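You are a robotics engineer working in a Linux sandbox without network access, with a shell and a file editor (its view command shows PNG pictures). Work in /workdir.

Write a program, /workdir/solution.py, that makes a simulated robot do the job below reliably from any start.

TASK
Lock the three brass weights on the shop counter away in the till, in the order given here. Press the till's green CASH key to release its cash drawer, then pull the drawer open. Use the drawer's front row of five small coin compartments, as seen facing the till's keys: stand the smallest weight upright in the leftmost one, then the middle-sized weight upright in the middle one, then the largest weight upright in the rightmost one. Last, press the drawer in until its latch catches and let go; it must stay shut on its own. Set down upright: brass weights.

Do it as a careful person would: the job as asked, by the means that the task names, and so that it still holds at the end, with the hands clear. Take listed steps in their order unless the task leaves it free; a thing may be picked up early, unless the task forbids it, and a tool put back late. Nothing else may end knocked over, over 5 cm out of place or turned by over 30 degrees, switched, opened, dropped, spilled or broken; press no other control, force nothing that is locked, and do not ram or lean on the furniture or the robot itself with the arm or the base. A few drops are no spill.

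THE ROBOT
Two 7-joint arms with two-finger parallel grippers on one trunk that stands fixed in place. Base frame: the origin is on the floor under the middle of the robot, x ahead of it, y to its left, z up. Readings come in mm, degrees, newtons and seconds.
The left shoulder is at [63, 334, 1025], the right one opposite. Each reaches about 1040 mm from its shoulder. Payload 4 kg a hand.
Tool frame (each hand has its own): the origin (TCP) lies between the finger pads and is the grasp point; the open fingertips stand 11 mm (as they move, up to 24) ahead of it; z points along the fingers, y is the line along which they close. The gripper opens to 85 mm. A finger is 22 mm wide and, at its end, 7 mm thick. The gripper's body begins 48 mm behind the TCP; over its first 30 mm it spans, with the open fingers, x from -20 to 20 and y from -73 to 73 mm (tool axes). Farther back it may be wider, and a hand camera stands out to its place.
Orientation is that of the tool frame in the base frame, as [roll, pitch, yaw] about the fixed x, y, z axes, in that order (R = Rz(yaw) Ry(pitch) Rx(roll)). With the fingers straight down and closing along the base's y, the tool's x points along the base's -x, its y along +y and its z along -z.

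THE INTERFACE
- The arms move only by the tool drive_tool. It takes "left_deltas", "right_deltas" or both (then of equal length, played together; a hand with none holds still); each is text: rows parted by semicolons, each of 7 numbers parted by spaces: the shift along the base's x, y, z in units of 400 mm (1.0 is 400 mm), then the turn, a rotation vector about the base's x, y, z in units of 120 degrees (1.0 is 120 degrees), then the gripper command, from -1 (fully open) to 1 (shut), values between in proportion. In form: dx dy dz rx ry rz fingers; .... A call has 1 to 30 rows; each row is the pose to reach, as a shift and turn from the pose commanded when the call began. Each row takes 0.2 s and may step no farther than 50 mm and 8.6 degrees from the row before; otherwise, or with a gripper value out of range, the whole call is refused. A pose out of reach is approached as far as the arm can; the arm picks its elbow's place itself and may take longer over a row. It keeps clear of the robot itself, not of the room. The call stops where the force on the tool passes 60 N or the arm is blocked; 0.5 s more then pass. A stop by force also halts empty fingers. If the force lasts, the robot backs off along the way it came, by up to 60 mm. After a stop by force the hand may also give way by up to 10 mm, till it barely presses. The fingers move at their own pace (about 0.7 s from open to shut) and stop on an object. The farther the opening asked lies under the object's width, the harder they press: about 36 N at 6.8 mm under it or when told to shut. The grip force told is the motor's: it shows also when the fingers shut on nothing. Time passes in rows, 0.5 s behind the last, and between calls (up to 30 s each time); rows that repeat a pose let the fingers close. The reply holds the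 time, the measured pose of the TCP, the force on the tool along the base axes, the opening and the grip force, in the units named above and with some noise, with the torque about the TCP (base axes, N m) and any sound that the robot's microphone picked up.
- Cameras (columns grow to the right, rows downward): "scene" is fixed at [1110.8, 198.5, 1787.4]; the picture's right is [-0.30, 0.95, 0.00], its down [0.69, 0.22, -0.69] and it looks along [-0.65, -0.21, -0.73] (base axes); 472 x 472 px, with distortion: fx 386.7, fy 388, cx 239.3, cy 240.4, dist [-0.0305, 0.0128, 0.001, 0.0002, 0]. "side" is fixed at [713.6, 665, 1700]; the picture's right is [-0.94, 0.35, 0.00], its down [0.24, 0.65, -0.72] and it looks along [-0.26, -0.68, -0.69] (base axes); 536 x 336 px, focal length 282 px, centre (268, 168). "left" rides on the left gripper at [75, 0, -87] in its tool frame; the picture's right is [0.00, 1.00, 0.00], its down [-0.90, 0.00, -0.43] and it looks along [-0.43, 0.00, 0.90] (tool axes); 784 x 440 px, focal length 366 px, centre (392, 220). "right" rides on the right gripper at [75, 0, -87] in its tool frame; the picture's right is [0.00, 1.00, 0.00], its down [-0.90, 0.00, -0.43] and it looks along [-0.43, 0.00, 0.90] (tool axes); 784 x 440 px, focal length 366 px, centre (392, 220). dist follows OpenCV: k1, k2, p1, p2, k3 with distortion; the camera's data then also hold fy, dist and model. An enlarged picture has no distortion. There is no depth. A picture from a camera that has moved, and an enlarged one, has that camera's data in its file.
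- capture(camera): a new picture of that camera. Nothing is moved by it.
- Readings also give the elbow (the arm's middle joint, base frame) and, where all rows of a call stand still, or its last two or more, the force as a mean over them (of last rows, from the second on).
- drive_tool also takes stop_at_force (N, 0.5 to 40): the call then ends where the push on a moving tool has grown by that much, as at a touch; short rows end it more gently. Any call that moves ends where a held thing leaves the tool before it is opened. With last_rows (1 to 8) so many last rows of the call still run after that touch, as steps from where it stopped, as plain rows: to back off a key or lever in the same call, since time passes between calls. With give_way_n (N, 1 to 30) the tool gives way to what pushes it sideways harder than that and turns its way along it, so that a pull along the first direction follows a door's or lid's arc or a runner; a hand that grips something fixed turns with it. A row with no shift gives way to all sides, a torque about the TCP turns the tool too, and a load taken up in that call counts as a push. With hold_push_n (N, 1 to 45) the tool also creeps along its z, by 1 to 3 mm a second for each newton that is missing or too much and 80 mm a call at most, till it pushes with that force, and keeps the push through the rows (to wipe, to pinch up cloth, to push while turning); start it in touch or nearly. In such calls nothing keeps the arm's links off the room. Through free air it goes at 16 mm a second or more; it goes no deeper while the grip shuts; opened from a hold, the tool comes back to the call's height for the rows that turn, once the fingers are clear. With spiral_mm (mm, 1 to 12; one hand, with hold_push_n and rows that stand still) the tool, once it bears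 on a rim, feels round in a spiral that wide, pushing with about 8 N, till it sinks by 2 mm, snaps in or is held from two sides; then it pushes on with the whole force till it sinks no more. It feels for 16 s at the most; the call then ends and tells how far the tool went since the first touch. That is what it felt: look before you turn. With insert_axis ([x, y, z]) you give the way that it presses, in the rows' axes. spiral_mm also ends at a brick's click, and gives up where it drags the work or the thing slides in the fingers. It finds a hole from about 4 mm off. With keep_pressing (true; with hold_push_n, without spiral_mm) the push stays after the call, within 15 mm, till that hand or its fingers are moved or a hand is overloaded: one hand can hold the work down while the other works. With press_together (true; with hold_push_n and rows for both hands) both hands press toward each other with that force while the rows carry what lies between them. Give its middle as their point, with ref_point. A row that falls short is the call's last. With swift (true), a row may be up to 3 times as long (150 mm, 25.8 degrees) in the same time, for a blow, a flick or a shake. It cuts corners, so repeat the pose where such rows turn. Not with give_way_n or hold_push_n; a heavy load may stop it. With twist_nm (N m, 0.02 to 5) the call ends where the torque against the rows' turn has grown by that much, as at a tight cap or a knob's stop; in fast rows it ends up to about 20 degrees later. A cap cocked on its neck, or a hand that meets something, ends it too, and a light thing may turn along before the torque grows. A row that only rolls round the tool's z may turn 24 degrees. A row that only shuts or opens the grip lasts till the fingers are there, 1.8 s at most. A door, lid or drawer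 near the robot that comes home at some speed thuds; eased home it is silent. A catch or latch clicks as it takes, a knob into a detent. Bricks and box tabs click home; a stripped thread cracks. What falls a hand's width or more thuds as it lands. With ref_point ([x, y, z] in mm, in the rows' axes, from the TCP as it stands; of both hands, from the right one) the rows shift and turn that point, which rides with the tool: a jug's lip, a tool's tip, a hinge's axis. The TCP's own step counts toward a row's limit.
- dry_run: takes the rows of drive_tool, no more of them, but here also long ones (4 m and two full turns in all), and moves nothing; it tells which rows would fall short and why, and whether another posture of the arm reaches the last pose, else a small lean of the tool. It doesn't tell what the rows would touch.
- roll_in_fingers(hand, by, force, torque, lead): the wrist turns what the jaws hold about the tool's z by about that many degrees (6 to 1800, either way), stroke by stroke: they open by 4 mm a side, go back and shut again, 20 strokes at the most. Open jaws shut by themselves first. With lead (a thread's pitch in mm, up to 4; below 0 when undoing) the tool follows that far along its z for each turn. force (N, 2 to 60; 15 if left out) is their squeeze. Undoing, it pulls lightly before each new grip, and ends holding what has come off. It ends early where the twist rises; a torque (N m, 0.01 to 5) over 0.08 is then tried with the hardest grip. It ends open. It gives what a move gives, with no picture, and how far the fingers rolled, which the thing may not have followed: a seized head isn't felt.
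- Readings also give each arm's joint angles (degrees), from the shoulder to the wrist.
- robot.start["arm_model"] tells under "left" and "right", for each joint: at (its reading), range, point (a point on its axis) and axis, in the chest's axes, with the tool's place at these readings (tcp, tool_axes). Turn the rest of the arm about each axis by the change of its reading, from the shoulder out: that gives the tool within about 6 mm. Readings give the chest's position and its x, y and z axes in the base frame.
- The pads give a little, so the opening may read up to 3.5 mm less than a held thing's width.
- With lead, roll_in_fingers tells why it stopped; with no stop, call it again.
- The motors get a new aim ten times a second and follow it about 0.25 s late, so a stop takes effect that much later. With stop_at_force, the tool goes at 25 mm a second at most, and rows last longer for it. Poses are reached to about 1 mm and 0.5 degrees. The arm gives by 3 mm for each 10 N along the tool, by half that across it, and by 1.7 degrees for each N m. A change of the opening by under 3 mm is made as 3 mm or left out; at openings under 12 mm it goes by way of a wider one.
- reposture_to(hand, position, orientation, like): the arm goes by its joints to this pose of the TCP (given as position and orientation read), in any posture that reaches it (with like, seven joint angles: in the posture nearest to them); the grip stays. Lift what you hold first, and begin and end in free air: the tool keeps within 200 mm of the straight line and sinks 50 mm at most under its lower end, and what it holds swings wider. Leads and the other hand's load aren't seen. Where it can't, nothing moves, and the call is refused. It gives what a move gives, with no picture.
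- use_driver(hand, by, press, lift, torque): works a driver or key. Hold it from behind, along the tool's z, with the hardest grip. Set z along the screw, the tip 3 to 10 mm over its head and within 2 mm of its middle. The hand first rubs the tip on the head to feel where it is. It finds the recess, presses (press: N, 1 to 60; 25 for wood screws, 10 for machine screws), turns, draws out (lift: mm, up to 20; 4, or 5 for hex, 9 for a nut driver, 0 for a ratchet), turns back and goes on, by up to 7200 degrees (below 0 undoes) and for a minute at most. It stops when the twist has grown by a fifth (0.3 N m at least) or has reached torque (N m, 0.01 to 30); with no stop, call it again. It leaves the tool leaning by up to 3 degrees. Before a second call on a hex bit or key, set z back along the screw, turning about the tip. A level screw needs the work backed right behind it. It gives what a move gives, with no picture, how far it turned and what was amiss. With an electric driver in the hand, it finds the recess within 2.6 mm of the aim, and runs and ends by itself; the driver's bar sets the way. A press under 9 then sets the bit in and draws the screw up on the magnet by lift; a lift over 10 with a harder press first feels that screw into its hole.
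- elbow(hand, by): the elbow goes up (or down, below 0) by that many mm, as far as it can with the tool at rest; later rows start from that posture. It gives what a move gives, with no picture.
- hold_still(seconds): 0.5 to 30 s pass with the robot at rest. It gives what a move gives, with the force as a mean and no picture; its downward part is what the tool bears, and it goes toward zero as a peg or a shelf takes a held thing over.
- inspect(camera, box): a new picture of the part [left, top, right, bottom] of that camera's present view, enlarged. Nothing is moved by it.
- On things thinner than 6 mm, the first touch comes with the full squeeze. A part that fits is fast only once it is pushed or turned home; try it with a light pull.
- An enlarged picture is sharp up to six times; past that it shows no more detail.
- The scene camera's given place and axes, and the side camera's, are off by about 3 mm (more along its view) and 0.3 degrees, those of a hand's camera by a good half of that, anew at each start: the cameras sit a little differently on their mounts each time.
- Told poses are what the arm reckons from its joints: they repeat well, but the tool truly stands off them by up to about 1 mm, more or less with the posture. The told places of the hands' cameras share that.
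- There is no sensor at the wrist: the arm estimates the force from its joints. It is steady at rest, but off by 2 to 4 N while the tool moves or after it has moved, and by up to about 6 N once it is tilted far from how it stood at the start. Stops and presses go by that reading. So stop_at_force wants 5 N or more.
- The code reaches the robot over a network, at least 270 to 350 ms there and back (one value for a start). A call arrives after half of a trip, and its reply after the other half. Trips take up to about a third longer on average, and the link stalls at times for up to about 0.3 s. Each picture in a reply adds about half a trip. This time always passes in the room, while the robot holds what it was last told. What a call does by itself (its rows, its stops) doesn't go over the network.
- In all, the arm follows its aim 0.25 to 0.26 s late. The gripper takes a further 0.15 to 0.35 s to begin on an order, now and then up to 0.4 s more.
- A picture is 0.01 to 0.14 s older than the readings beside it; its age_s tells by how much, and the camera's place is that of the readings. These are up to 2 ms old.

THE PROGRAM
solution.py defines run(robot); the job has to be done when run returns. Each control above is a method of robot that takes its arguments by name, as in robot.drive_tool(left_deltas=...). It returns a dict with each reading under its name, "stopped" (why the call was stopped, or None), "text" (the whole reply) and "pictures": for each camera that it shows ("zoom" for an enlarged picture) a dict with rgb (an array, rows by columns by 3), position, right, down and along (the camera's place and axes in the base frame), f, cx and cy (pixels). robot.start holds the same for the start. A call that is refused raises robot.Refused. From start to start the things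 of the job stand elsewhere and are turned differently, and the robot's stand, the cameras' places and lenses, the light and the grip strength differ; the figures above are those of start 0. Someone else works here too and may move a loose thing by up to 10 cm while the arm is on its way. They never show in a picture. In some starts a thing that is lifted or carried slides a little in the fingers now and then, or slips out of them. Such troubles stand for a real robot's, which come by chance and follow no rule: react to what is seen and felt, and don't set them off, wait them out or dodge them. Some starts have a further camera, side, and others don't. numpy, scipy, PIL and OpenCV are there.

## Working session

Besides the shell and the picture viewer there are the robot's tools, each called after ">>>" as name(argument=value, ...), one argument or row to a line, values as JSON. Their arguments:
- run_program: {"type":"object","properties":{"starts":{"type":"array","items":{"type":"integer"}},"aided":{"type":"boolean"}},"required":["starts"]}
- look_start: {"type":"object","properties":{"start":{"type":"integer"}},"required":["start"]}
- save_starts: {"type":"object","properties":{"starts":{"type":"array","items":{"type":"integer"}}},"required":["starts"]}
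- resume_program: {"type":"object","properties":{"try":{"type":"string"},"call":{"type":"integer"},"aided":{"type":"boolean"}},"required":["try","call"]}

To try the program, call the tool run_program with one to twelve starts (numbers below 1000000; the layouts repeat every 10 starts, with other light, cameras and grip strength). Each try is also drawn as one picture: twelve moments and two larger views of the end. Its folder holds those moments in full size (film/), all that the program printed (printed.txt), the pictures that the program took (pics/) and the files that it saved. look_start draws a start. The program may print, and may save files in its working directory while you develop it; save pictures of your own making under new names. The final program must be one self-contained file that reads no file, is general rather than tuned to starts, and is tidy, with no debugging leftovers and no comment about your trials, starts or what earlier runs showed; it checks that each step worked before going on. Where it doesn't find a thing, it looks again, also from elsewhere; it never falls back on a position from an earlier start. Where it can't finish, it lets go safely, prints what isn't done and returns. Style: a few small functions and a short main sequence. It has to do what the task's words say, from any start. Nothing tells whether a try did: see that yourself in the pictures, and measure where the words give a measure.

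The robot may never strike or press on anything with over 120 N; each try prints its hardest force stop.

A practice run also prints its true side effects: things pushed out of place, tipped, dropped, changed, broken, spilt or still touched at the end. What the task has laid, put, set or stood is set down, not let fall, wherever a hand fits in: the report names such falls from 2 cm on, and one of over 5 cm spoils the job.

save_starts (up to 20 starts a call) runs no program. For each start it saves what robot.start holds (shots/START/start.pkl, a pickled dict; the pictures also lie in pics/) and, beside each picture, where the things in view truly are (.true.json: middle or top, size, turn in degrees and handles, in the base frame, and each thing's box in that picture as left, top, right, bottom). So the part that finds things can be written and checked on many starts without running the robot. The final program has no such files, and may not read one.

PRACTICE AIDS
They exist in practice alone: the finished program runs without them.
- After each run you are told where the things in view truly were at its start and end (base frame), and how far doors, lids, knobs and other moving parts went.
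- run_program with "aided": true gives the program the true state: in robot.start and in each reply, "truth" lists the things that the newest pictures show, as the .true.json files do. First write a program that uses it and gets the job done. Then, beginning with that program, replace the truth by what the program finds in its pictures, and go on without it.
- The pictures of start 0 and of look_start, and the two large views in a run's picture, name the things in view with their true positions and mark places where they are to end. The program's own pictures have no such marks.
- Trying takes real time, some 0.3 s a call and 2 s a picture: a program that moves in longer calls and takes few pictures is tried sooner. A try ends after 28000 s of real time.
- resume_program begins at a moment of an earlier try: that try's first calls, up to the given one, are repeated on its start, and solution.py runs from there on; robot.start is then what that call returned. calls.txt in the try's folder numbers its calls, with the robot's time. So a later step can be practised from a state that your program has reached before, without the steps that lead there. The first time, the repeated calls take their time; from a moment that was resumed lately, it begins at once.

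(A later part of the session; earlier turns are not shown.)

```bash
cd /workdir && ls && wc -l src/*.py && cat src/head.py src/dev.py src/geometry.py src/ground.py src/arms.py
```

```text
brief.py
build.sh
devlib.py
fake.py
final.py
geo.py
lib.py
mkmaps.py
mont.py
my
old
pics
runs
short.py
shots
solution.py
src
start0
summ.py
t_col.py
t_dbg.py
t_ev.py
t_fit.py
t_gl.py
t_grasp.py
t_hand.py
t_map.py
t_pairs.py
t_rec.py
t_replay.py
t_set.py
  218 src/arms.py
  369 src/carry.py
   32 src/dev.py
  112 src/drawer.py
   25 src/drop.py
   66 src/geometry.py
  108 src/ground.py
   51 src/head.py
  130 src/looking.py
   35 src/main.py
   13 src/probe.py
  108 src/see_till.py
  295 src/see_weights.py
    4 src/tail.py
 1566 total
"""Lock three brass weights away in the till: open its drawer, stand them in their compartments, shut it."""
import contextlib
import functools
import itertools
from dataclasses import dataclass

import cv2
import numpy as np
from scipy import ndimage, sparse, spatial
from scipy.spatial.transform import Rotation

# The till's measures (mm). Its frame lies on the counter under the middle of the pull's front
# edge, with x into the till, y to the left of someone facing the keys, and z up.
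# A box is given by its ranges in x, y and z.
CASH_KEY = np.array([121.0, -119.0, 155.5])
KEY_SLOPE, KEY_PITCH = 17.5, 24.0
KEYPAD_MIDDLE = np.array([155.3, -47.0, 166.3])
PULL_GRIP_Z = 60.0
PANEL_X, PANEL_TOP = 31.0, 86.0
SLOT_X, SLOT_PITCH, SLOT_FLOOR = 85.0, 62.5, 23.0
BAY_X, BAY_PITCH = 185.0, 77.5
DRAWER_OUT = 220.0
COUNTER = [(45, 700), (-1500, 1500), (-900, 0)]
TILL_BODY = [[(37, 440), (-179, 179), (0, 102)], [(260, 430), (-167, 167), (0, 230)], [(330, 430), (-167, 0), (0, 370)],
             *[[(x, 430), (-167, 167), (0, 138 + 0.35 * (x - 57))] for x in range(57, 260, 25)]]
DRAWER = [[(26, 400), (-165, 165), (0, SLOT_FLOOR)], [(0, 26), (-80, 80), (0, 72)],
          [(26, 36), (-170, 170), (0, PANEL_TOP)], [(36, 41), (-165, 165), (0, 70)],
          [(36, 400), (155, 165), (0, 70)], [(36, 400), (-165, -155), (0, 70)],
          [(128.5, 131.5), (-155, 155), (0, 66)],
          *[[(41, 129), (k * SLOT_PITCH - 1.3, k * SLOT_PITCH + 1.3), (0, 60)] for k in (-1.5, -0.5, 0.5, 1.5)],
          *[[(131, 400), (k * BAY_PITCH - 1.3, k * BAY_PITCH + 1.3), (0, 60)] for k in (-1, 0, 1)]]

# The robot's post, head and platform, in the base frame.
TRUNK = [[(-110, -40), (-35, 35), (0, 1450)], [(-140, 110), (-130, 130), (1430, 1650)],
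         [(-130, 180), (-470, 470), (0, 740)]]
# The camera, the wrist's head and the plug that stand out from a hand, in tool axes.
HAND_FITTINGS = [[(56, 97), (-17, 17), (-116, -78)], [(40, 84), (-49, 49), (-170, -138)], [(-55, -32), (-15, 15), (-120, -80)]]

# The weights in the order of the job: name, diameter, and coin compartment counted from the left.
WEIGHTS = [("small", 25.1, 0), ("middle", 31.6, 2), ("large", 42.9, 4)]
# A weight's body, neck and knob: from, to and radius, as shares of its diameter.
WEIGHT_SHAPE = [(0.0, 0.955, 0.49), (0.955, 1.2, 0.17), (1.2, 1.375, 0.275)]
WEIGHT_LENGTH, WEIGHT_MIDDLE = 1.375, 0.55

FREE_AIR = 230.0  # height over the counter from which an arm may swing round
RELEASE = 7.0  # by how much the fingers open to let go
KEYPAD_MATCH = 0.6  # the least correlation that counts as the keypad
UNSEEN_HEIGHT = 85.0  # how tall a thing is feared where the counter has not been seen
MOST_TRIES = 16  # for each weight


import os, sys, time
def log_note(patch, *a): patch.dbg = a
TRUTH = {}
def log(*a):
    np.set_printoptions(precision=1, suppress=True, linewidth=250)
    with open('log.txt', 'a') as f: print(*a, file=f)
def log_drive(arm, n):
    r = arm.reading
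    log('  drive', arm.hand, n, arm.position, 'gap', arm.gap, r[arm.hand + '_finger_force'], 'F', r[arm.hand + '_contact_force'], r['time'],
        [l[:110] for l in r['text'].split('\n') if l.strip() and not l.startswith(('left_', 'right_', 'chest', 'time')) and 'joints allow' not in l])
def log_picture(r, arm):
    for t in r.get('truth', []): TRUTH[t['name']] = t
    names = sorted(f for f in os.listdir('pics') if f.endswith('png')) if os.path.isdir('pics') else []
    log('PIC', names[-1] if names else None, arm.gap, arm.mount.round(2).tolist(),
        [(t['name'][:6], t['centre'], t.get('tilt'), t.get('yaw'), t.get('now')) for t in r.get('truth', []) if 'brass' in t['name'] or 'cash drawer' in t['name']])
    return r
def log_look(rig, spot):
    out = []
    d = TRUTH.get('till cash drawer')
    if d and not TRUTH.get('_e'):
        TRUTH['_e'] = 1; log('TILLERR', -rig.till.local(np.r_[(np.array(d['handles'][0]) - np.array(d['axis']) * d['now'])[:2], 880]))
    for w in rig.weights:
        t = TRUTH.get(w.name + ' brass weight')
        if w.seen:
            out.append(f"{w.name} at {rig.till.local(w.middle)} lean {np.degrees(np.arccos(w.axis[2])):.0f}" + (f" ERR {w.middle + w.axis * w.size * .1375 - t['centre']} true {t['tilt']}" if t else ''))
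    log('LOOK', rig.till.local(spot), 'out', round(rig.till.out, 1), TRUTH.get('till cash drawer', {}).get('now'), *out)
    cv2.imwrite(f"map_{len([f for f in os.listdir('.') if f.startswith('map_')]):02d}.png", np.clip(np.maximum(rig.ground.things, rig.ground.fixed) * 2 + 20 + 20 * rig.ground.known, 0, 255).astype('u1')[-200::-2, :600:-2])
def log_plan(rig, w, grasp, gap, pick, put):
    R = turn('z', rig.till.heading).T
    d = lambda p: (rig.till.local(p[0]), 'tilt', round(np.degrees(np.arccos(min(1, -p[1][2, 2])))), 'x', R @ p[1][:, 0], 'z', R @ p[1][:, 2])
    log('PLAN', w.name, 'cost', round(grasp.cost, 1), 'w', round(grasp.width), 'gap', round(gap), 'pick', *d(pick), 'put', *d(put))

# ---------------------------------------------------------------- geometry

UP = np.array([0.0, 0.0, 1.0])


class Unfinished(Exception):
    """A step could not be done."""


class OutOfReach(Unfinished):
    """No arm can make a move."""


def turn(axis, degrees):
    return Rotation.from_euler(axis, degrees, degrees=True).as_matrix()


def aim(heading, tilt, roll):
    """Axes with z pointing down, swung by tilt toward the heading, then rolled about z."""
    return turn("z", heading) @ turn("y", -tilt) @ np.diag([1.0, -1.0, -1.0]) @ turn("z", roll)


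def angle_between(rotations, rotation):
    return np.degrees(np.arccos(np.clip(((rotations * rotation).sum((-2, -1)) - 1) / 2, -1, 1)))


def tip_length(gap):
    """How far the fingertips stand ahead of the TCP at this opening."""
    return np.sqrt(57.15 ** 2 - (gap / 2 - 5.5) ** 2) - 32.7


def box_distance(points, box):
    low, high = np.array(box, float).T
    outside = np.maximum(low - points, points - high)
    return np.linalg.norm(np.maximum(outside, 0), axis=-1) + np.minimum(outside.max(-1), 0)


class Till:
    """The till's frame, and how far its drawer is out."""

    def __init__(self, origin, heading):
        self.origin, self.heading = np.array(origin, float), heading
        self.out = 0.0

    def world(self, points):
        return np.asarray(points, float) @ turn("z", self.heading).T + self.origin

    def local(self, points):
        return (np.asarray(points, float) - self.origin) @ turn("z", self.heading)

    def aim(self, heading, tilt, roll):
        return aim(self.heading + heading, tilt, roll)

    def slot(self, index):
        """Middle of a coin compartment's floor, counted from the left."""
        return self.world([SLOT_X - self.out, SLOT_PITCH * (2 - index), SLOT_FLOOR])

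    def in_drawer(self, point):
        x, y, _ = self.local(point)
        return PANEL_X - self.out < x < PANEL_X + 10 and abs(y) < 165

    def distance(self, points):
        """Distance to the till with its drawer and to the counter."""
        drawer = [(26 - self.out, 40), (-168, 168), (0, PANEL_TOP)]
        local = self.local(points)
        return np.min([box_distance(local, box) for box in [COUNTER, drawer] + TILL_BODY], axis=0)

# ---------------------------------------------------------------- what stands around

def frame_along(axis):
    """Axes whose z is the given direction and whose y is level."""
    return turn("z", np.degrees(np.arctan2(axis[1], axis[0]))) @ turn("y", np.degrees(np.arccos(np.clip(axis[2], -1, 1))))


@dataclass(eq=False)
class Weight:
    name: str
    size: float
    slot: int
    middle: np.ndarray = None
    axis: np.ndarray = None
    home: np.ndarray = None
    seen: bool = False
    set_down: bool = False
    tries: int = 0

    def surface(self):
        """Points on it, from its middle, in its own axes."""
        around = np.exp(2j * np.pi * np.arange(20) / 20)
        rings = [np.c_[share * radius * around.real, share * radius * around.imag, np.full(20, height - WEIGHT_MIDDLE)]
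                 for low, high, radius in WEIGHT_SHAPE for height in np.linspace(low, high, int(8 * (high - low)) + 2)
                 for share in ((0.3, 0.65, 1) if height in (low, high) else (1,))]
        return self.size * np.concatenate(rings)

    def points(self):
        return self.middle + self.surface() @ frame_along(self.axis).T


def hand_points(gap, length):
    """Points on the fingers (open to gap, length ahead of the TCP), body, wrist and fittings, in tool axes."""
    points = []
    for back in [0, 6, 15, 25] + list(range(35, 72, 3)):
        thick = np.interp(back, [0, 35, 39, 44, 49, 56, 64, 72], [7.5, 8, 10, 19, 26, 28.5, 31, 34])
        wide = np.interp(back, [35, 44, 70], [11, 14, 20])
        for across, side, share in itertools.product(np.linspace(-1, 1, 5), (-1, 1), (1,) if back else (0, 0.5, 1)):
            points.append([across * wide, side * (gap / 2 + share * thick), length - back])
    for back, half in ((48, gap / 2 + 34), (66, 57 + 0.19 * gap), (78, 57 + 0.19 * gap)):
        points += [[x, y, -back] for x in (-20, 20) for y in np.linspace(-half, half, 9)]
    for angle, (back, radius) in itertools.product(np.radians(range(0, 360, 20)), ((96, 40), (150, 41), (200, 46), (260, 48))):
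        points.append([radius * np.cos(angle), radius * np.sin(angle), -back])
    for box in HAND_FITTINGS:
        points += itertools.product(*(np.linspace(*span, count) for span, count in zip(box, (3, 3, 2))))
    return np.array(points)


class Ground:
    """Heights of the counter, the till and the things about, on a millimetre grid in the till's frame."""

    CORNER, SHAPE, VOID = np.array([-330, -1000]), (900, 2000), -300.0
    MARGINS = (1, 3, 6, 10)

    def __init__(self, till):
        self.till, self.things = till, np.full(self.SHAPE, self.VOID, np.float32)
        self.known = np.zeros(self.SHAPE, bool)
        self.snags = []  # poses at which a hand did not get on, though there seemed to be room
        self.update([])

    def cells(self, points):
        index = np.round(self.till.local(points)[..., :2]).astype(int) - self.CORNER
        return tuple(np.moveaxis(np.clip(index, 0, np.array(self.SHAPE) - 1), -1, 0))

    def places(self, step):
        """Every so manyth place of the grid, at the counter's height."""
        x, y = np.mgrid[0:self.SHAPE[0]:step, 0:self.SHAPE[1]:step] + self.CORNER[:, None, None]
        return self.till.world(np.stack([x, y, 0 * x], -1))

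    def stamp(self, points, spread):
        """A layer that holds the highest of the points at each place."""
        layer = np.full(self.SHAPE, self.VOID, np.float32)
        np.maximum.at(layer, self.cells(points), points[:, 2] - self.till.origin[2])
        return widen(layer, spread)

    def update(self, weights):
        """Build the layers anew, for the drawer's place and with these weights standing about."""
        self.fixed = np.full(self.SHAPE, self.VOID, np.float32)
        for box in [COUNTER, *TILL_BODY, *(np.array(DRAWER) - [[self.till.out], [0], [0]])]:
            low, high = np.maximum(np.round(np.array(box)[:2].T - self.CORNER).astype(int), 0)
            part = self.fixed[low[0]:high[0] + 1, low[1]:high[1] + 1]
            np.maximum(part, box[2][1], out=part)
        self.widened_till = widen(self.fixed, 4)
        self.top = np.max([self.fixed, self.things] + [self.stamp(w.points(), 3) for w in weights if w.seen], axis=0)
        self.widened = {margin: widen(self.top, margin) for margin in self.MARGINS}
        self.feared = np.where((self.fixed == 0) & ~self.known, np.maximum(self.top, UNSEEN_HEIGHT), self.top)

    def forget(self, points, spread):
        self.things[self.stamp(points, spread) > self.VOID] = self.VOID

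    def height(self, points, layer):
        """How far the points are above a layer."""
        return points[..., 2] - self.till.origin[2] - layer[self.cells(points)]

    def room(self, positions, rotations, gap, length):
        """The widest of the margins that the hand keeps at each of these poses; 0 where it collides."""
        tool = hand_points(gap, length)
        points = positions[:, None] + tool @ rotations.mT
        cells, heights = self.cells(points), points[..., 2] - self.till.origin[2]
        room = np.zeros(len(positions))
        for margin, layer in self.widened.items():
            room[(heights - layer[cells] > np.minimum(margin + 0.5, 1.5 + (length - tool[:, 2]) / 5)).all(1)] = margin
        return room


def widen(layer, margin):
    return cv2.dilate(layer, np.ones((2 * margin + 1, 2 * margin + 1), np.uint8))


# ---------------------------------------------------------------- arms

class Arm:
    """One arm: its readings, its kinematics and its moves. A pose is (position, rotation) of the tool."""

    def __init__(self, robot, hand):
        self.robot, self.hand, self.reading = robot, hand, robot.start
        self.side, self.grip, self.mount = 1 if hand == "left" else -1, -1.0, np.zeros(3)
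        model = robot.start["arm_model"][hand]
        chest, chest_axes = robot.start["chest position"], np.array(robot.start["chest axes"])
        self.zero, (self.low, self.high) = np.array(model["at"]), np.array(model["range"]).T
        self.points, self.axes = model["point"] @ chest_axes + chest, model["axis"] @ chest_axes
        self.tcp, self.tool = model["tcp"] @ chest_axes + chest, (model["tool_axes"] @ chest_axes).T
        camera = robot.start["pictures"][hand]
        self.eye = (camera["position"] - self.position) @ self.rotation
        self.eye_axes = self.rotation.T @ np.c_[-camera["down"], camera["right"], camera["along"]]

    position = property(lambda self: np.array(self.reading[self.hand + "_position"], float))
    rotation = property(lambda self: turn("xyz", self.reading[self.hand + "_orientation"]))
    joints = property(lambda self: np.array(self.reading[self.hand + "_joint angles"], float))
    gap = property(lambda self: self.reading[self.hand + "_finger_gap"])

    def forward(self, joints):
        """Tool places, tool axes, joint points and joint axes for many postures."""
        rotation, shift = np.tile(np.eye(3), (len(joints), 1, 1)), np.zeros((len(joints), 3))
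        points, axes = [], []
        for point, axis, angles in zip(self.points, self.axes, (joints - self.zero).T):
            points.append(rotation @ point + shift)
            axes.append(rotation @ axis)
            rotation = rotation @ Rotation.from_rotvec(np.outer(angles, axis), degrees=True).as_matrix()
            shift = points[-1] - rotation @ point
        return rotation @ self.tcp + shift, rotation @ self.tool, np.stack(points, 1), np.stack(axes, 1)

    def inverse(self, joints, positions, rotations, steps, relax=0.0):
        """Postures for the poses, found from the given ones, and by how many mm they miss."""
        for _ in range(steps):
            tcp, tool, points, axes = self.forward(joints)
            error = np.c_[(positions - tcp) / 300, Rotation.from_matrix(rotations @ tool.mT).as_rotvec()]
            jacobian = np.concatenate([np.cross(axes, tcp[:, None] - points) / 300, axes], 2).mT
            solver = jacobian.mT @ np.linalg.inv(jacobian @ jacobian.mT + 1e-3 * np.eye(6))
            off_middle = (2 * joints - self.low - self.high) / (self.high - self.low)
            centring = -relax * (off_middle ** 5 + off_middle * [0, 0, 2, 0, 0, 0, 0])
            step = centring + np.einsum("nij,nj->ni", solver, error - np.einsum("nij,nj->ni", jacobian, centring))
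            step /= np.maximum(1, np.abs(step).max(1, keepdims=True) / 0.3)
            joints = np.clip(joints + np.degrees(step), self.low, self.high)
        return joints, 300 * np.linalg.norm(error, axis=1)

    def spare_reach(self, positions, rotations):
        """By how much the wrist is nearer to the shoulder than the arm is long."""
        wrists = positions - np.linalg.norm(self.tcp - self.points[5]) * rotations[..., 2]
        length = np.linalg.norm(np.diff(self.points[1:6:2], axis=0), axis=1).sum()
        return length - np.linalg.norm(wrists - self.points[1], axis=-1)

    def reaches(self, positions, rotations):
        return self.spare_reach(positions, rotations) > 8

    def clearance(self, joints, till):
        """Room between the forearm or the hand and the robot's trunk, and between the arm and the till."""
        tcp, tool, points, _ = self.forward(joints)
        elbow, wrist = points[:, 3], points[:, 5]
        links = [elbow + share * (wrist - elbow) for share in np.linspace(0, 1, 5)]
        balls = np.stack(links + [tcp - back * tool[:, :, 2] for back in (230, 130, 40)] + [tcp + tool @ self.eye], 1)
        trunk = TRUNK + [[(10, 110), (-self.side * 330 - 50, -self.side * 330 + 50), (0, 1450)]]
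        room = np.min([box_distance(balls, box) for box in trunk], axis=0)
        if till:
            room[:, :6] = np.minimum(room[:, :6], till.distance(balls[:, :6]))
        return (room - 50).min(1)

    def rate(self, positions, rotations, till):
        """For each path of poses: how comfortably the arm follows it, and from which posture."""
        seeds = [[0, 30, 0, 80, 0, bend, roll] for bend in (60, -60) for roll in (-110, 0, 110)]
        joints, count = np.tile(seeds + [self.joints], (len(positions), 1, 1)), len(seeds) + 1
        wrists = positions[:, 0] - 310 * rotations[:, 0, :, 2] - self.points[1]
        joints[:, :-1, 0] = np.degrees(np.arctan2(wrists[:, 1:2], wrists[:, :1])) * np.sign(self.axes[0, 2])
        positions, rotations = np.repeat(positions, count, 0), np.repeat(rotations, count, 0)
        first = joints = self.inverse(joints.reshape(-1, 7), positions[:, 0], rotations[:, 0], 30, relax=0.2)[0]
        comfort = np.full(len(joints), 25.0)
        for k in range(positions.shape[1]):
            joints, miss = self.inverse(joints, positions[:, k], rotations[:, k], 12)
            first = first if k else joints
            margin = np.minimum(joints - self.low, self.high - joints).min(1)
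            elbow_up = self.forward(joints)[2][:, 3, 2] > self.points[1, 2] + 80
            comfort = np.min([comfort, margin, self.clearance(joints, till)], axis=0)
            comfort[(miss > 2) | ~elbow_up] = -np.inf
        sweep = [self.clearance(self.joints + share * (first - self.joints), till) for share in np.linspace(0.1, 0.9, 9)]
        merit = comfort - np.abs(first - self.joints).max(1) / 40 - np.maximum(0, 60 - np.min(sweep, axis=0)) / 3
        merit = np.where(comfort > 4, merit, -np.inf).reshape(-1, count)
        return merit.max(1), first.reshape(-1, count, 7)[np.arange(len(merit)), merit.argmax(1)]

    def repose(self, pose, joints):
        """Go by the joints to a pose in free air. Tells whether the arm got there."""
        orientation = Rotation.from_matrix(pose[1]).as_euler("xyz", degrees=True)
        try:
            self.reading = self.robot.reposture_to(hand=self.hand, position=pose[0].tolist(),
                                                   orientation=orientation.tolist(), like=joints.tolist())
        except self.robot.Refused:
            log('refused', repr(sys.exception()))
            return False
        log('  repose', self.hand, self.position, self.joints, joints, self.reading['stopped'], self.reading['time'])
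        return np.linalg.norm(self.position - pose[0]) < 8

    def drive(self, shifts, spins, **options):
        """Play rows of shifts (mm) and rotation vectors (degrees). Tells whether they were cut short."""
        goal = self.position + shifts[-1]
        rows = np.c_[np.array(shifts) / 400, np.array(spins) / 120, np.full(len(shifts), self.grip)]
        text = "; ".join(" ".join(f"{value:.5f}" for value in row) for row in rows)
        self.reading = self.robot.drive_tool(**{self.hand + "_deltas": text}, **options)
        log_drive(self, len(rows))
        return bool(self.reading["stopped"]) or np.linalg.norm(self.position - goal) > 8

    def follow(self, shifts, turns, **options):
        """Play any number of shifts and turns from the commanded pose; the first of them is none."""
        for begin in range(0, len(shifts) - 1, 30):
            rows = slice(begin + 1, begin + 31)
            if self.drive(shifts[rows] - shifts[begin], (turns[rows] * turns[begin].inv()).as_rotvec(degrees=True), **options):
                return True
        return False

    def shift(self, shift, spin=(0, 0, 0), step=30.0, **options):
        """A straight move from the commanded pose, eased in and out. Tells whether it was cut short."""
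        count = max(np.linalg.norm(shift) / step, np.linalg.norm(spin) / 5.0, 1)
        shares = np.linspace(0, 1, int(np.ceil(count)) + 2)
        shares = shares if "stop_at_force" in options else (1 - np.cos(np.pi * shares)) / 2
        return self.follow(np.outer(shares, shift), Rotation.from_rotvec(np.outer(shares, spin), degrees=True), **options)

    def approach(self, position, rotation=None, **options):
        """A straight move to a pose. Tells whether it was cut short."""
        rotation = self.rotation if rotation is None else rotation
        spin = Rotation.from_matrix(rotation @ self.rotation.T).as_rotvec(degrees=True)
        return self.shift(position - self.position, spin, **options)

    def move(self, position, rotation=None, **options):
        """A straight move that has to arrive."""
        self.approach(position, rotation, **options)
        if np.linalg.norm(self.position - position) > 6:
            raise Unfinished(f"the {self.hand} hand did not get to {np.round(position)}")

    def set_gap(self, gap):
        grip, self.grip = self.grip, float(np.clip(1 - 2 * gap / 85, -1, 1))
        if grip != self.grip:
            self.drive(np.zeros((1, 3)), np.zeros((1, 3)))
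            self.drive(np.zeros((2, 3)), np.zeros((2, 3)))

    def is_gripping(self):
        return self.gap > 42.5 * (1 - self.grip) + 3 and self.reading[self.hand + "_finger_force"] > 5

    def heard_click(self):
        return any(line.startswith("heard") and "click" in line for line in self.reading["text"].split("\n"))

    def viewpoint(self, target, camera_axes, distance, above=0.0):
        """The tool pose from which the hand camera sees the target, so many degrees above the picture's middle."""
        rotation = Rotation.from_matrix(camera_axes @ turn("y", -above) @ self.eye_axes.T).as_matrix()
        return target - distance * camera_axes[:, 2] - rotation @ self.eye, rotation

    def picture(self):
        return self.robot.capture(camera=self.hand)["pictures"][self.hand]


class Rig:
    """Both arms, of which one works while the other waits aside, and what is known of the room."""

    def __init__(self, robot):
        self.robot, self.till, self.ground = robot, None, None
        self.arms, self.parked = [Arm(robot, "left"), Arm(robot, "right")], set()
        self.weights = [Weight(*entry) for entry in WEIGHTS]

    def free_air(self, position):
        """A place over this one from which an arm may swing round."""
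        local = self.till.local(position)
        return position if local[2] > FREE_AIR - 10 else self.till.world([local[0] - 60, local[1], FREE_AIR])

    def rise(self, arm):
        if self.till and self.till.local(arm.position)[2] < FREE_AIR - 10:
            lift = max(0, 130 - self.till.local(arm.position)[2])
            if lift > 10:
                arm.shift(lift * UP)
            arm.approach(self.free_air(arm.position))

    def park(self, arm):
        if arm not in self.parked:
            self.rise(arm)
            spot = np.array([200.0, arm.side * 620.0, 1260.0])
            rotations = np.array([aim(arm.side * 60, 10, roll) for roll in range(0, 360, 45)])
            merits, postures = arm.rate(np.tile(spot, (8, 1, 1)), rotations[:, None], self.till)
            if not any(arm.repose((spot, rotations[k]), postures[k]) for k in np.argsort(-merits)[:3]):
                raise Unfinished(f"the {arm.hand} arm could not be moved aside")
            self.parked.add(arm)

    def begin(self, costs, positions, rotations, arms=None):
        """Choose the best of some paths for either arm and bring that arm to its start: (arm, the path's index)."""
        costs, positions, rotations = np.array(costs, float), np.array(positions), np.array(rotations)
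        queues = {arm: [k for k in np.argsort(costs) if arm.reaches(positions[k], rotations[k]).all()] for arm in arms or self.arms}
        for first in range(0, 800, 200):
            ranked = []
            for arm, queue in queues.items():
                if batch := queue[first:first + 200]:
                    merits, postures = arm.rate(positions[batch], rotations[batch], self.till)
                    merits -= costs[batch] + 6 * (arm in self.parked)
                    ranked += [entry + (arm,) for entry in zip(merits, batch, postures) if np.isfinite(entry[0])]
            for merit, k, posture, arm in sorted(ranked, key=lambda entry: -entry[0])[:4]:
                log('chosen', arm.hand, k, round(merit, 1), round(costs[k], 1), len(ranked), [len(q) for q in queues.values()])
                for other in self.arms:
                    self.rise(other) if other is arm else self.park(other)
                self.parked.discard(arm)
                if arm.repose((positions[k, 0], rotations[k, 0]), posture):
                    return arm, k
        raise OutOfReach("no arm reaches there")

    def begin_path(self, options, arms=None):
        """As begin, for options (cost, tool axes, places); gives the arm and the poses after the start."""
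        if not options:
            raise OutOfReach("there is no room for the hand")
        costs, tools, places = zip(*options)
        places = np.array([[self.free_air(path[0]), *path] for path in places])
        arm, k = self.begin(costs, places, np.repeat(np.array(tools)[:, None], places.shape[1], 1), arms)
        return arm, [(place, tools[k]) for place in places[k, 1:]]
```

```bash
cd /workdir && cat src/carry.py src/main.py src/tail.py
```

```text
# ---------------------------------------------------------------- moving a weight

@dataclass
class Grasp:
    """A way to hold a weight: the tool's pose in the weight's own axes, from its middle."""
    cost: float
    width: float
    squeeze: float  # the opening to ask for
    sag: float  # how far the weight may swing down in the fingers
    position: np.ndarray
    rotation: np.ndarray


def grasps(weight):
    """Across the body or the knob from ever lower down, askew, and from end to end."""
    size, surface = weight.size, weight.surface()

    def grasp(cost, narrowest, rotation, height, beyond, sag=0.0):
        centre = (height - WEIGHT_MIDDLE) * size * UP
        x, y, z = ((surface - centre) @ rotation).T
        between = y[(np.abs(x) < 11.5) & (z < beyond)]
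        position = centre + rotation @ [0, (between.min() + between.max()) / 2, beyond - tip_length(np.ptp(between))]
        return Grasp(cost, np.ptp(between), 0.95 * narrowest * size - 7.5, sag, position, rotation)

    for roll in (0, 180):
        for lean, height in itertools.product((0, 12, 22, 32, 40, 48, 60, 75, 90, 110, 135, 160, 180), (0.5, 0.68, 0.85)):
            yield grasp(10 * (height - 0.5), 1, aim(0, lean, roll), height if lean < 120 else 1 - height, 8)
        for lean, height in itertools.product((48, 60, 75, 90, 110), (0.2, 0.35, 0.5, 0.68, 0.8)):
            yield grasp(8 + 20 * abs(height - 0.5), 1, aim(0, lean, roll), height, 4)
        for lean in (0, 12, 22, 45, 68, 90):
            sine, cosine = directions(0, lean)[::2]
            height = max(1.3, 0.955 + (11.5 * sine + 0.2 * size * cosine + 1) / size)
            yield grasp(25 + 15 * sine, 0.55, aim(0, lean, roll), height, 0.2 * size, 0.8 * size * sine)
        for askew in (-75, -60, -45, -30, -15, 15, 30, 45, 60, 75):
            yield grasp(30, 0.95, aim(0, 90, roll + askew), 0.5, 5, 0.3 * size)
        for beyond in (4, 7):
            yield grasp(22 - beyond, WEIGHT_LENGTH, aim(0, 90, roll + 90), WEIGHT_LENGTH / 2, beyond, 0.2 * size)


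def hand_poses(rig, grasp, middles, axes, clearances):
    """The ways to have the hand at a weight so placed, the fingers open by one of the clearances, that touch nothing.

    Gives their costs, positions, rotations, openings and which of the places each belongs to."""
    spins = Rotation.from_euler("z", np.arange(0, 360, 15)[:, None], degrees=True).as_matrix()
    frames = np.array([frame_along(axis) if axis[2] < 0.9999 else turn("z", rig.till.heading) for axis in axes])
    frames, places = (frames[:, None] @ spins).reshape(-1, 3, 3), np.repeat(np.arange(len(axes)), len(spins))
    positions, rotations = np.array(middles)[places] + frames @ grasp.position, frames @ grasp.rotation
    tilts = np.degrees(np.arccos(np.clip(-rotations[:, 2, 2], -1, 1)))
    keep = (tilts < 56) & (np.abs(rotations[:, 2, 1]) < 0.14) & np.any([arm.reaches(positions, rotations) for arm in rig.arms], axis=0)
    positions, rotations, tilts, places = positions[keep], rotations[keep], tilts[keep], places[keep]
    gaps = np.minimum(grasp.width + np.array(clearances), 85)
    rooms = np.minimum.accumulate([rig.ground.room(positions, rotations, gap, tip_length(grasp.width)) for gap in gaps])
    costs = np.interp(rooms, [0, 1, 3, 6, 10], [1000, 20, 9, 3, 0]) + 4 * np.arange(len(gaps))[::-1, None] + tilts / 5
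    snags = sum((np.linalg.norm(positions - position, axis=1) < 10) & (angle_between(rotations, rotation) < 10)
                for position, rotation in rig.ground.snags)
    costs += np.interp(snags, [0, 1, 2], [0, 25, 1000])
    keep = costs.min(0) < 1000
    return costs.min(0)[keep], positions[keep], rotations[keep], gaps[costs.argmin(0)][keep], places[keep]


def grip_costs(rig, middles, axes, allowed):
    """For some poses of a weight: the least cost of an allowed grasp that has room there and that an arm reaches."""
    found = [[] for _ in middles]
    for grasp in allowed:
        for cost, position, rotation, _, place in zip(*hand_poses(rig, grasp, middles, axes, (4, 14))):
            found[place].append((grasp.cost + cost, place, position, rotation))
    best = np.full(len(middles), 150.0)
    chosen = [entry for entries in found for entry in distinct(entries, lambda entry: 8 * entry[3])[:8]]
    if chosen:
        costs, places, positions, rotations = map(np.array, zip(*chosen))
        paths = np.array([[rig.free_air(position), position] for position in positions]), np.stack([rotations] * 2, 1)
        for arm in rig.arms:
            np.minimum.at(best, places, costs + (25 - arm.rate(*paths, rig.till)[0]) / 2)
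    return best


def distinct(options, key):
    """The options by their cost, without those whose key rounds to that of a cheaper one."""
    kept = {}
    for option in sorted(options, key=lambda option: option[0]):
        kept.setdefault(np.round(key(option)).astype(int).tobytes(), option)
    return list(kept.values())


def plan_transfer(rig, weight, goals):
    """Choose a grasp and one of the goals (cost, middle, axis), and bring an arm over the weight.

    Gives the arm, the grasp, the opening to come down with, and the poses to pick and to put at."""
    options, (goal_costs, middles, axes) = [], zip(*goals)
    for grasp in grasps(weight):
        picks = list(zip(*hand_poses(rig, grasp, [weight.middle], [weight.axis], (4, 8, 14, 24))))
        if not picks:
            continue
        put_costs, positions, rotations, _, places = hand_poses(rig, grasp, middles, axes, (RELEASE,))
        put_costs += np.array(goal_costs)[places] + weight.tries * np.random.random(len(places))
        for arm, (pick_cost, position, rotation, gap, _) in itertools.product(rig.arms, picks):
            angles = angle_between(rotations, rotation)
            costs = grasp.cost + pick_cost + put_costs + angles / 25
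            fit = np.flatnonzero((angles < 170) & arm.reaches(position, rotation) & arm.reaches(positions + 90 * UP, rotations))
            options += [(costs[k], grasp, gap, (position, rotation), (positions[k], rotations[k])) for k in fit[np.argsort(costs[fit])[:16]]]
    options = distinct(options, lambda option: np.c_[8 * option[3][1], 8 * option[4][1], (option[4][0] - middles[0]) / 50])
    if not options:
        raise OutOfReach("there is no room for the fingers")
    arm, k = rig.begin([option[0] for option in options], *zip(*(key_poses(rig, *option[3:]) for option in options)))
    return arm, *options[k][1:]


def key_poses(rig, pick, put):
    """The positions and rotations that an arm has to reach for a transfer."""
    halfway = Rotation.from_matrix([pick[1], put[1]]).mean().as_matrix()
    middle = np.r_[(pick[0] + put[0])[:2] / 2, rig.till.origin[2] + 120]
    return ([rig.free_air(pick[0]), pick[0], pick[0] + 90 * UP, middle, put[0] + 90 * UP, put[0]],
            [pick[1]] * 3 + [halfway] + [put[1]] * 2)


def slot_goals(rig, weight):
    middle = rig.till.slot(weight.slot) + WEIGHT_MIDDLE * weight.size * UP
    aside = (0,) if weight.size > 40 else (0, -5, 5)
    return [(abs(x) / 3 + abs(y) / 2, middle + turn("z", rig.till.heading) @ [x, y, 0], UP) for x in (0, 4, 8) for y in aside]


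def free_places(rig, weight):
    """Places to put a weight down and grip it anew: near where the weights stood, and in the drawer's note bays."""
    till, ground, step = rig.till, rig.ground, 10
    free = ndimage.distance_transform_edt((ground.feared == 0)[::step, ::step]) * step
    places = ground.places(step)
    from_home = np.min([np.linalg.norm(places - other.home, axis=-1) for other in rig.weights], axis=0)
    costs = np.maximum(0, 80 - free) / 3 + np.linalg.norm(places - weight.middle, axis=-1) / 40 + from_home / 15
    costs[(free < 0.7 * weight.size + 12) | (from_home > 150)] = np.inf
    for _ in range(8):
        if np.isfinite(costs.min()):
            place = places.reshape(-1, 3)[costs.argmin()]
            yield costs.min(), place
            costs[np.linalg.norm(places - place, axis=-1) < 45] = np.inf
    for bay in (-1.5, -0.5, 0.5, 1.5):
        yield 25.0, till.world([BAY_X - till.out, bay * BAY_PITCH, SLOT_FLOOR])


def standing_goals(rig, weight):
    goals = [(cost, place + WEIGHT_MIDDLE * weight.size * UP, UP) for cost, place in free_places(rig, weight)]
    return [goal for goal in goals if is_a_change(weight, *goal[1:])]


def lying_goals(rig, weight):
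    """Ways to lay a weight down; those from which it can be stood up next are the cheap ones."""
    goals = [(cost, place + resting_height(axis, weight.size) * UP, axis) for cost, place in free_places(rig, weight)
             for axis in directions(rig.till.heading + 180 + np.array([-1, -0.5, 0, 0.5, 1]) * (15 if rig.till.in_drawer(place) else 60), 90)]
    costs, middles, axes = zip(*(goal for goal in goals if is_a_change(weight, *goal[1:])))
    raising = [grasp for grasp in grasps(weight) if 0.6 < -grasp.rotation[2, 2] < 0.8 and grasp.cost < 10]
    return list(zip(costs + grip_costs(rig, middles, axes, raising), middles, axes))


def is_a_change(weight, middle, axis):
    return np.linalg.norm(middle - weight.middle) > 40 or axis @ weight.axis < 0.93


def safest_way(ground, start, end, size):
    """Points 5 mm apart from start to end, round tall things and well away from the floor below."""
    step = 10
    places, loose = ground.places(step), ground.feared * (ground.feared > ground.fixed)
    things, till = (widen(layer, int(size / 2) + 12)[::step, ::step] for layer in (loose - ground.fixed.clip(min=0), ground.fixed))
    from_edge = ndimage.distance_transform_edt(ground.fixed >= 0)[::step, ::step]
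    risk = (things.clip(0, 100) / 28) ** 2 + np.interp(till, [70, 105, 140, 190], [0, 2, 3, 14])
    risk += np.interp(from_edge, [0, 28, 70], [40, 1, 0]) + np.maximum(0, ground.till.local(places)[..., 0] - 150) / 40
    risk = 1 + ndimage.gaussian_filter(risk, 0.7)
    nodes = np.arange(risk.size).reshape(risk.shape)
    inner, links = nodes[2:-2, 2:-2].ravel(), [(0, 1), (1, 0), (1, 1), (1, -1), (1, 2), (2, 1), (1, -2), (2, -1)]
    ends = [inner + x * risk.shape[1] + y for x, y in links]
    costs = [np.hypot(*link) * (risk.flat[inner] + risk.flat[end]) for link, end in zip(links, ends)]
    graph = sparse.csr_array((np.concatenate(costs), (np.tile(inner, len(links)), np.concatenate(ends))), (risk.size,) * 2)
    first, node = (nodes[tuple((np.array(ground.cells(point)) + step // 2) // step)] for point in (start, end))
    before, way = sparse.csgraph.dijkstra(graph, False, first, True)[1], [end]
    while (node := before[node]) not in (first, -9999):
        way.append(places.reshape(-1, 3)[node])
    way = resample(np.array([start] + way[::-1]) * [1, 1, 0], np.linspace(0, 1, 400))
    way[1:-1] = ndimage.gaussian_filter1d(way, 400 * 8 / (lengths(way)[-1] + 8), axis=0, mode="nearest")[1:-1]
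    return resample(way, np.linspace(0, 1, int(lengths(way)[-1] / 5) + 30))


def lengths(way):
    return np.r_[0, np.cumsum(np.linalg.norm(np.diff(way, axis=0), axis=1) + 1e-6)]


def resample(way, shares):
    return np.stack([np.interp(shares * lengths(way)[-1], lengths(way), column) for column in way.T], 1)


def ramped(values, way, slope):
    """Values along a way, raised so that each is kept for a stretch and then falls no faster than the slope."""
    along = lengths(way)
    return (values - slope * np.maximum(0, np.abs(along - along[:, None]) - 12)).max(1)


def low_poses(ground, weight, grasp, way, rotations):
    """The positions of the tool that keep the held weight on the way, just clear of all that is below."""
    held = (weight.surface() - grasp.position) @ grasp.rotation
    positions = way + rotations @ (grasp.position @ grasp.rotation)
    load, hand = (positions[:, None] + points @ rotations.mT for points in (held, hand_points(grasp.width, tip_length(grasp.width))))
    lifts = [14 + grasp.sag - ground.height(load, np.maximum(widen(ground.feared, 9), 22)).min(1), 14 - ground.height(hand, ground.widened[10]).min(1)]
    return positions + np.outer(ramped(np.max(lifts, axis=0), way, 2.0), UP)


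def carry(rig, arm, weight, grasp, put):
    """Lift the held weight and bring it to just above its goal. Tells whether the hand got there."""
    start, middle = arm.position, -grasp.position @ grasp.rotation
    way = safest_way(rig.ground, start + arm.rotation @ middle, put[0] + put[1] @ middle, weight.size)
    spin = Rotation.from_matrix(put[1] @ arm.rotation.T).as_rotvec()
    rotations = Rotation.from_rotvec(np.outer(np.linspace(0, 1, len(way)), spin)).as_matrix() @ arm.rotation
    # Where the arm would be stretched out, the hand leans back toward the shoulder.
    lacking = 30 - arm.spare_reach(low_poses(rig.ground, weight, grasp, way, rotations), rotations)
    leans = np.clip(ramped(lacking / 4.7, way, 0.3), 0, 0.7 * np.minimum(lengths(way), lengths(way[::-1])[::-1]))
    hinges = np.cross(way - arm.points[1], UP)
    rotations = Rotation.from_rotvec(hinges * (leans / np.linalg.norm(hinges, axis=1))[:, None], degrees=True).as_matrix() @ rotations
    positions = np.r_[[start], low_poses(rig.ground, weight, grasp, way, rotations)]
    path = np.c_[positions - start, 200 * (np.r_[rotations[:1], rotations] @ arm.rotation.T).reshape(-1, 9)]
    count = int(lengths(path)[-1] / 28) + 4
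    speeds = np.minimum(np.arange(1, count + 1), np.arange(count, 0, -1)).clip(max=3)
    rows = resample(path, np.r_[0, np.cumsum(speeds)] / speeds.sum())
    log('carry', np.round(rig.till.local(start + rows[::2, :3])).astype(int).tolist(), 'lean', round(leans.max()))
    return not arm.follow(rows[:, :3], Rotation.from_matrix(rows[:, 3:].reshape(-1, 3, 3) / 200))


def holds(arm, grasp):
    return grasp.squeeze + 3 < arm.gap < grasp.width + 4


def lower(rig, arm, grasp, put):
    """Lower the held weight till it bears on something. Tells whether that is the floor it was meant for."""
    if holds(arm, grasp):
        arm.approach(put[0] - 10 * UP, put[1], step=5, stop_at_force=7)
    if holds(arm, grasp) and arm.position[2] > put[0][2] + 5:
        arm.shift(10 * UP)
        arm.approach(put[0] - 10 * UP, put[1], step=5, stop_at_force=11)
    log('landed', arm.position - put[0], holds(arm, grasp))
    return holds(arm, grasp) and arm.position[2] < put[0][2] + 20 + (0 if rig.till.in_drawer(put[0]) else grasp.sag)


def deliver(rig, arm, weight, grasp, pick, put):
    """Set the held weight down at its goal or else where it came from. Tells whether it met something on the way."""
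    if carry(rig, arm, weight, grasp, put) and lower(rig, arm, grasp, put) or not holds(arm, grasp):
        return False
    if np.linalg.norm((arm.position - pick[0])[:2]) > 10:
        arm.shift(25 * UP)
        if holds(arm, grasp) and not carry(rig, arm, weight, grasp, pick) and holds(arm, grasp):
            arm.approach(np.r_[pick[0][:2], max(arm.position[2], pick[0][2] + 110)], pick[1], stop_at_force=12)
    lower(rig, arm, grasp, pick)
    return True


def still_there(rig, arm, weight):
    """Whether the weight is between the open fingers, as expected."""
    patch = Patch([hand_view(arm)], weight.middle, 1.1 * weight.size, rig.ground)
    axes = np.tile(weight.axis, (9, 1))
    _, shift = climb(lambda shifts: patch.score(weight.middle + np.c_[shifts, np.zeros(9)], axes, weight.size), [0, 0], [2, 2], 3)
    quality = patch.quality(weight.middle + np.r_[shift, 0], weight.axis, weight.size)
    log('there', shift, quality)
    return np.linalg.norm(shift) < 6 and quality > 0.5


def transfer(rig, weight, goals):
    """Take a weight to one of the goals. Whatever comes of it, weight.middle tells where to look next."""
    arm, grasp, gap, pick, put = plan_transfer(rig, weight, goals)
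    log_plan(rig, weight, grasp, gap, pick, put)
    drawer_touched = rig.till.in_drawer(weight.middle)
    arm.set_gap(gap)
    arm.move(pick[0] + 95 * UP, pick[1])
    arm.approach(*pick, step=8, stop_at_force=8)
    if abs(arm.position[2] - pick[0][2]) < 4 and still_there(rig, arm, weight):
        arm.set_gap(grasp.squeeze)
        if holds(arm, grasp):
            drawer_touched |= deliver(rig, arm, weight, grasp, pick, put)
            place = arm.position - arm.rotation @ (grasp.position @ grasp.rotation)
            weight.middle, weight.set_down = np.r_[place[:2], rig.till.origin[2] + 30], holds(arm, grasp)
            gap = grasp.width + RELEASE
        arm.set_gap(gap)
    arm.shift(np.clip(150 - rig.till.local(arm.position)[2], 20, 75) * UP, step=15)
    if drawer_touched:
        slide_drawer(rig)


def way_out(rig, weight):
    """A short shift of a weight toward the nearest place where it can be gripped well."""
    till, ground, points = rig.till, rig.ground, weight.points()
    free = (ground.top >= 0) & (ground.top < till.local(points)[:, 2].min() + 8)
    free = ndimage.distance_transform_edt(free) - ndimage.distance_transform_edt(~free)
    shifts = np.array([4, 8, 14, 22, 32, 45, 60])[:, None, None] * directions(till.heading + np.arange(0, 360, 30), 90)
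    rooms = free[ground.cells(points + shifts[:, :, None])].min(2)
    passable = np.minimum.accumulate(rooms) >= min(0, free[ground.cells(points)].min())
    shifts, rooms = shifts[passable], rooms[passable]
    if not passable.any():
        raise OutOfReach("it is wedged in")
    far = np.linalg.norm(shifts, axis=1)
    costs = grip_costs(rig, weight.middle + shifts, [weight.axis] * len(shifts), grasps(weight)) + far / 4 - rooms.clip(max=25)
    k = np.argmin(costs + weight.tries * np.random.random(len(shifts)))
    return shifts[k] * min(1, 22 / far[k])


def drag(rig, weight):
    """Draw a weight that is hemmed in toward free room, with shut fingertips pressing on its top."""
    till, ground, points, shift, options = rig.till, rig.ground, weight.points(), way_out(rig, weight), []
    top = points[points[:, 2] > points[:, 2].max() - 2].mean(0)
    leans = [(0, 0)] + list(itertools.product(range(0, 360, 45), (12, 25)))
    for (heading, tilt), roll, aside in itertools.product(leans, range(0, 360, 45), (0, 3, 6)):
        tool = till.aim(heading, tilt, roll - heading)
        touch = top + aside * shift / np.linalg.norm(shift) - tip_length(0) * tool[:, 2]
        if ground.room(np.array([touch, touch + 1.3 * shift]) - 2 * UP, np.array([tool] * 2), 0, tip_length(0)).all():
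            options.append((tilt / 5 + aside, tool, [touch + 70 * UP, touch - 6 * UP]))
    arm, (above, below) = rig.begin_path(options)
    log('DRAG', weight.name, till.local(top), till.local(top + shift) - till.local(top))
    arm.set_gap(0)
    arm.move(*above)
    if arm.approach(*below, step=5, stop_at_force=7):
        arm.shift(1.3 * shift, step=3, hold_push_n=7)
    arm.shift(75 * UP, step=15)
    if till.in_drawer(top):
        slide_drawer(rig)


def advance(rig, weight):
    """Bring a weight to its compartment or, if no grasp allows that, to a better place for the next one."""
    rig.ground.update([other for other in rig.weights if other is not weight])
    for goals in (slot_goals, standing_goals, lying_goals):
        try:
            return transfer(rig, weight, goals(rig, weight))
        except OutOfReach:
            log('no plan', sys.exception())
            if in_its_slot(rig, weight):
                weight.set_down = True
                return
    try:
        drag(rig, weight)
    finally:
        rig.ground.forget(weight.points(), 50)


def in_its_slot(rig, weight):
    if not weight.seen:
        return False
    offset = np.abs(rig.till.local(weight.middle) - rig.till.local(rig.till.slot(weight.slot)))
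    return weight.axis[2] > 0.97 and (offset < [44, 30, WEIGHT_MIDDLE * weight.size + 8]).all()


def stowed(rig, weight):
    return weight.set_down and in_its_slot(rig, weight)


def stow_weights(rig, count):
    """Stand the first so many weights in their compartments, going back to an earlier one that has been upset."""
    for _ in range(2 * MOST_TRIES):
        weight = next((weight for weight in rig.weights[:count] if not stowed(rig, weight)), None)
        if weight is None:
            return
        find_weight(rig, weight)
        if weight.set_down and weight.axis[2] < 0.97:
            find_weight(rig, weight, variety=25)
        if stowed(rig, weight):
            continue
        if weight.tries >= MOST_TRIES:
            break
        try:
            advance(rig, weight)
        except Unfinished as trouble:
            print(f"Another try at the {weight.name} weight, since {trouble}.")
        weight.seen, weight.tries = False, weight.tries + 1
        for later in rig.weights[rig.weights.index(weight) + 1:]:
            later.set_down = False
    raise Unfinished(f"the {weight.name} weight could not be made to stand in its compartment")


# ---------------------------------------------------------------- the job

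def survey(rig):
    for weight in rig.weights:
        if not weight.seen:
            find_weight(rig, weight)


def withdraw(rig):
    """Put down what is still held, and take the hands away from the counter."""
    for arm in rig.arms:
        with contextlib.suppress(rig.robot.Refused):
            if arm.is_gripping() and arm.shift(-250 * UP, step=5, stop_at_force=8):
                arm.set_gap(arm.gap + RELEASE)
            rig.rise(arm)


def run(robot):
    rig = Rig(robot)
    steps = [("find the till", find_till),
             ("open the drawer", open_drawer),
             ("find the weights", survey),
             ("stand the smallest weight in the leftmost compartment", lambda rig: stow_weights(rig, 1)),
             ("stand the middle-sized weight in the middle compartment", lambda rig: stow_weights(rig, 2)),
             ("stand the largest weight in the rightmost compartment", lambda rig: stow_weights(rig, 3)),
             ("press the drawer shut", shut_drawer)]
    try:
        while steps:
            steps[0][1](rig)
            del steps[0]
    except (Unfinished, robot.Refused) as trouble:
        print(f"Stopped, since {trouble}. Not done: {'; '.join(name for name, _ in steps)}.")
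    withdraw(rig)


# dev only
Arm.picture = lambda self: log_picture(self.robot.capture(camera=self.hand), self)["pictures"][self.hand]
```

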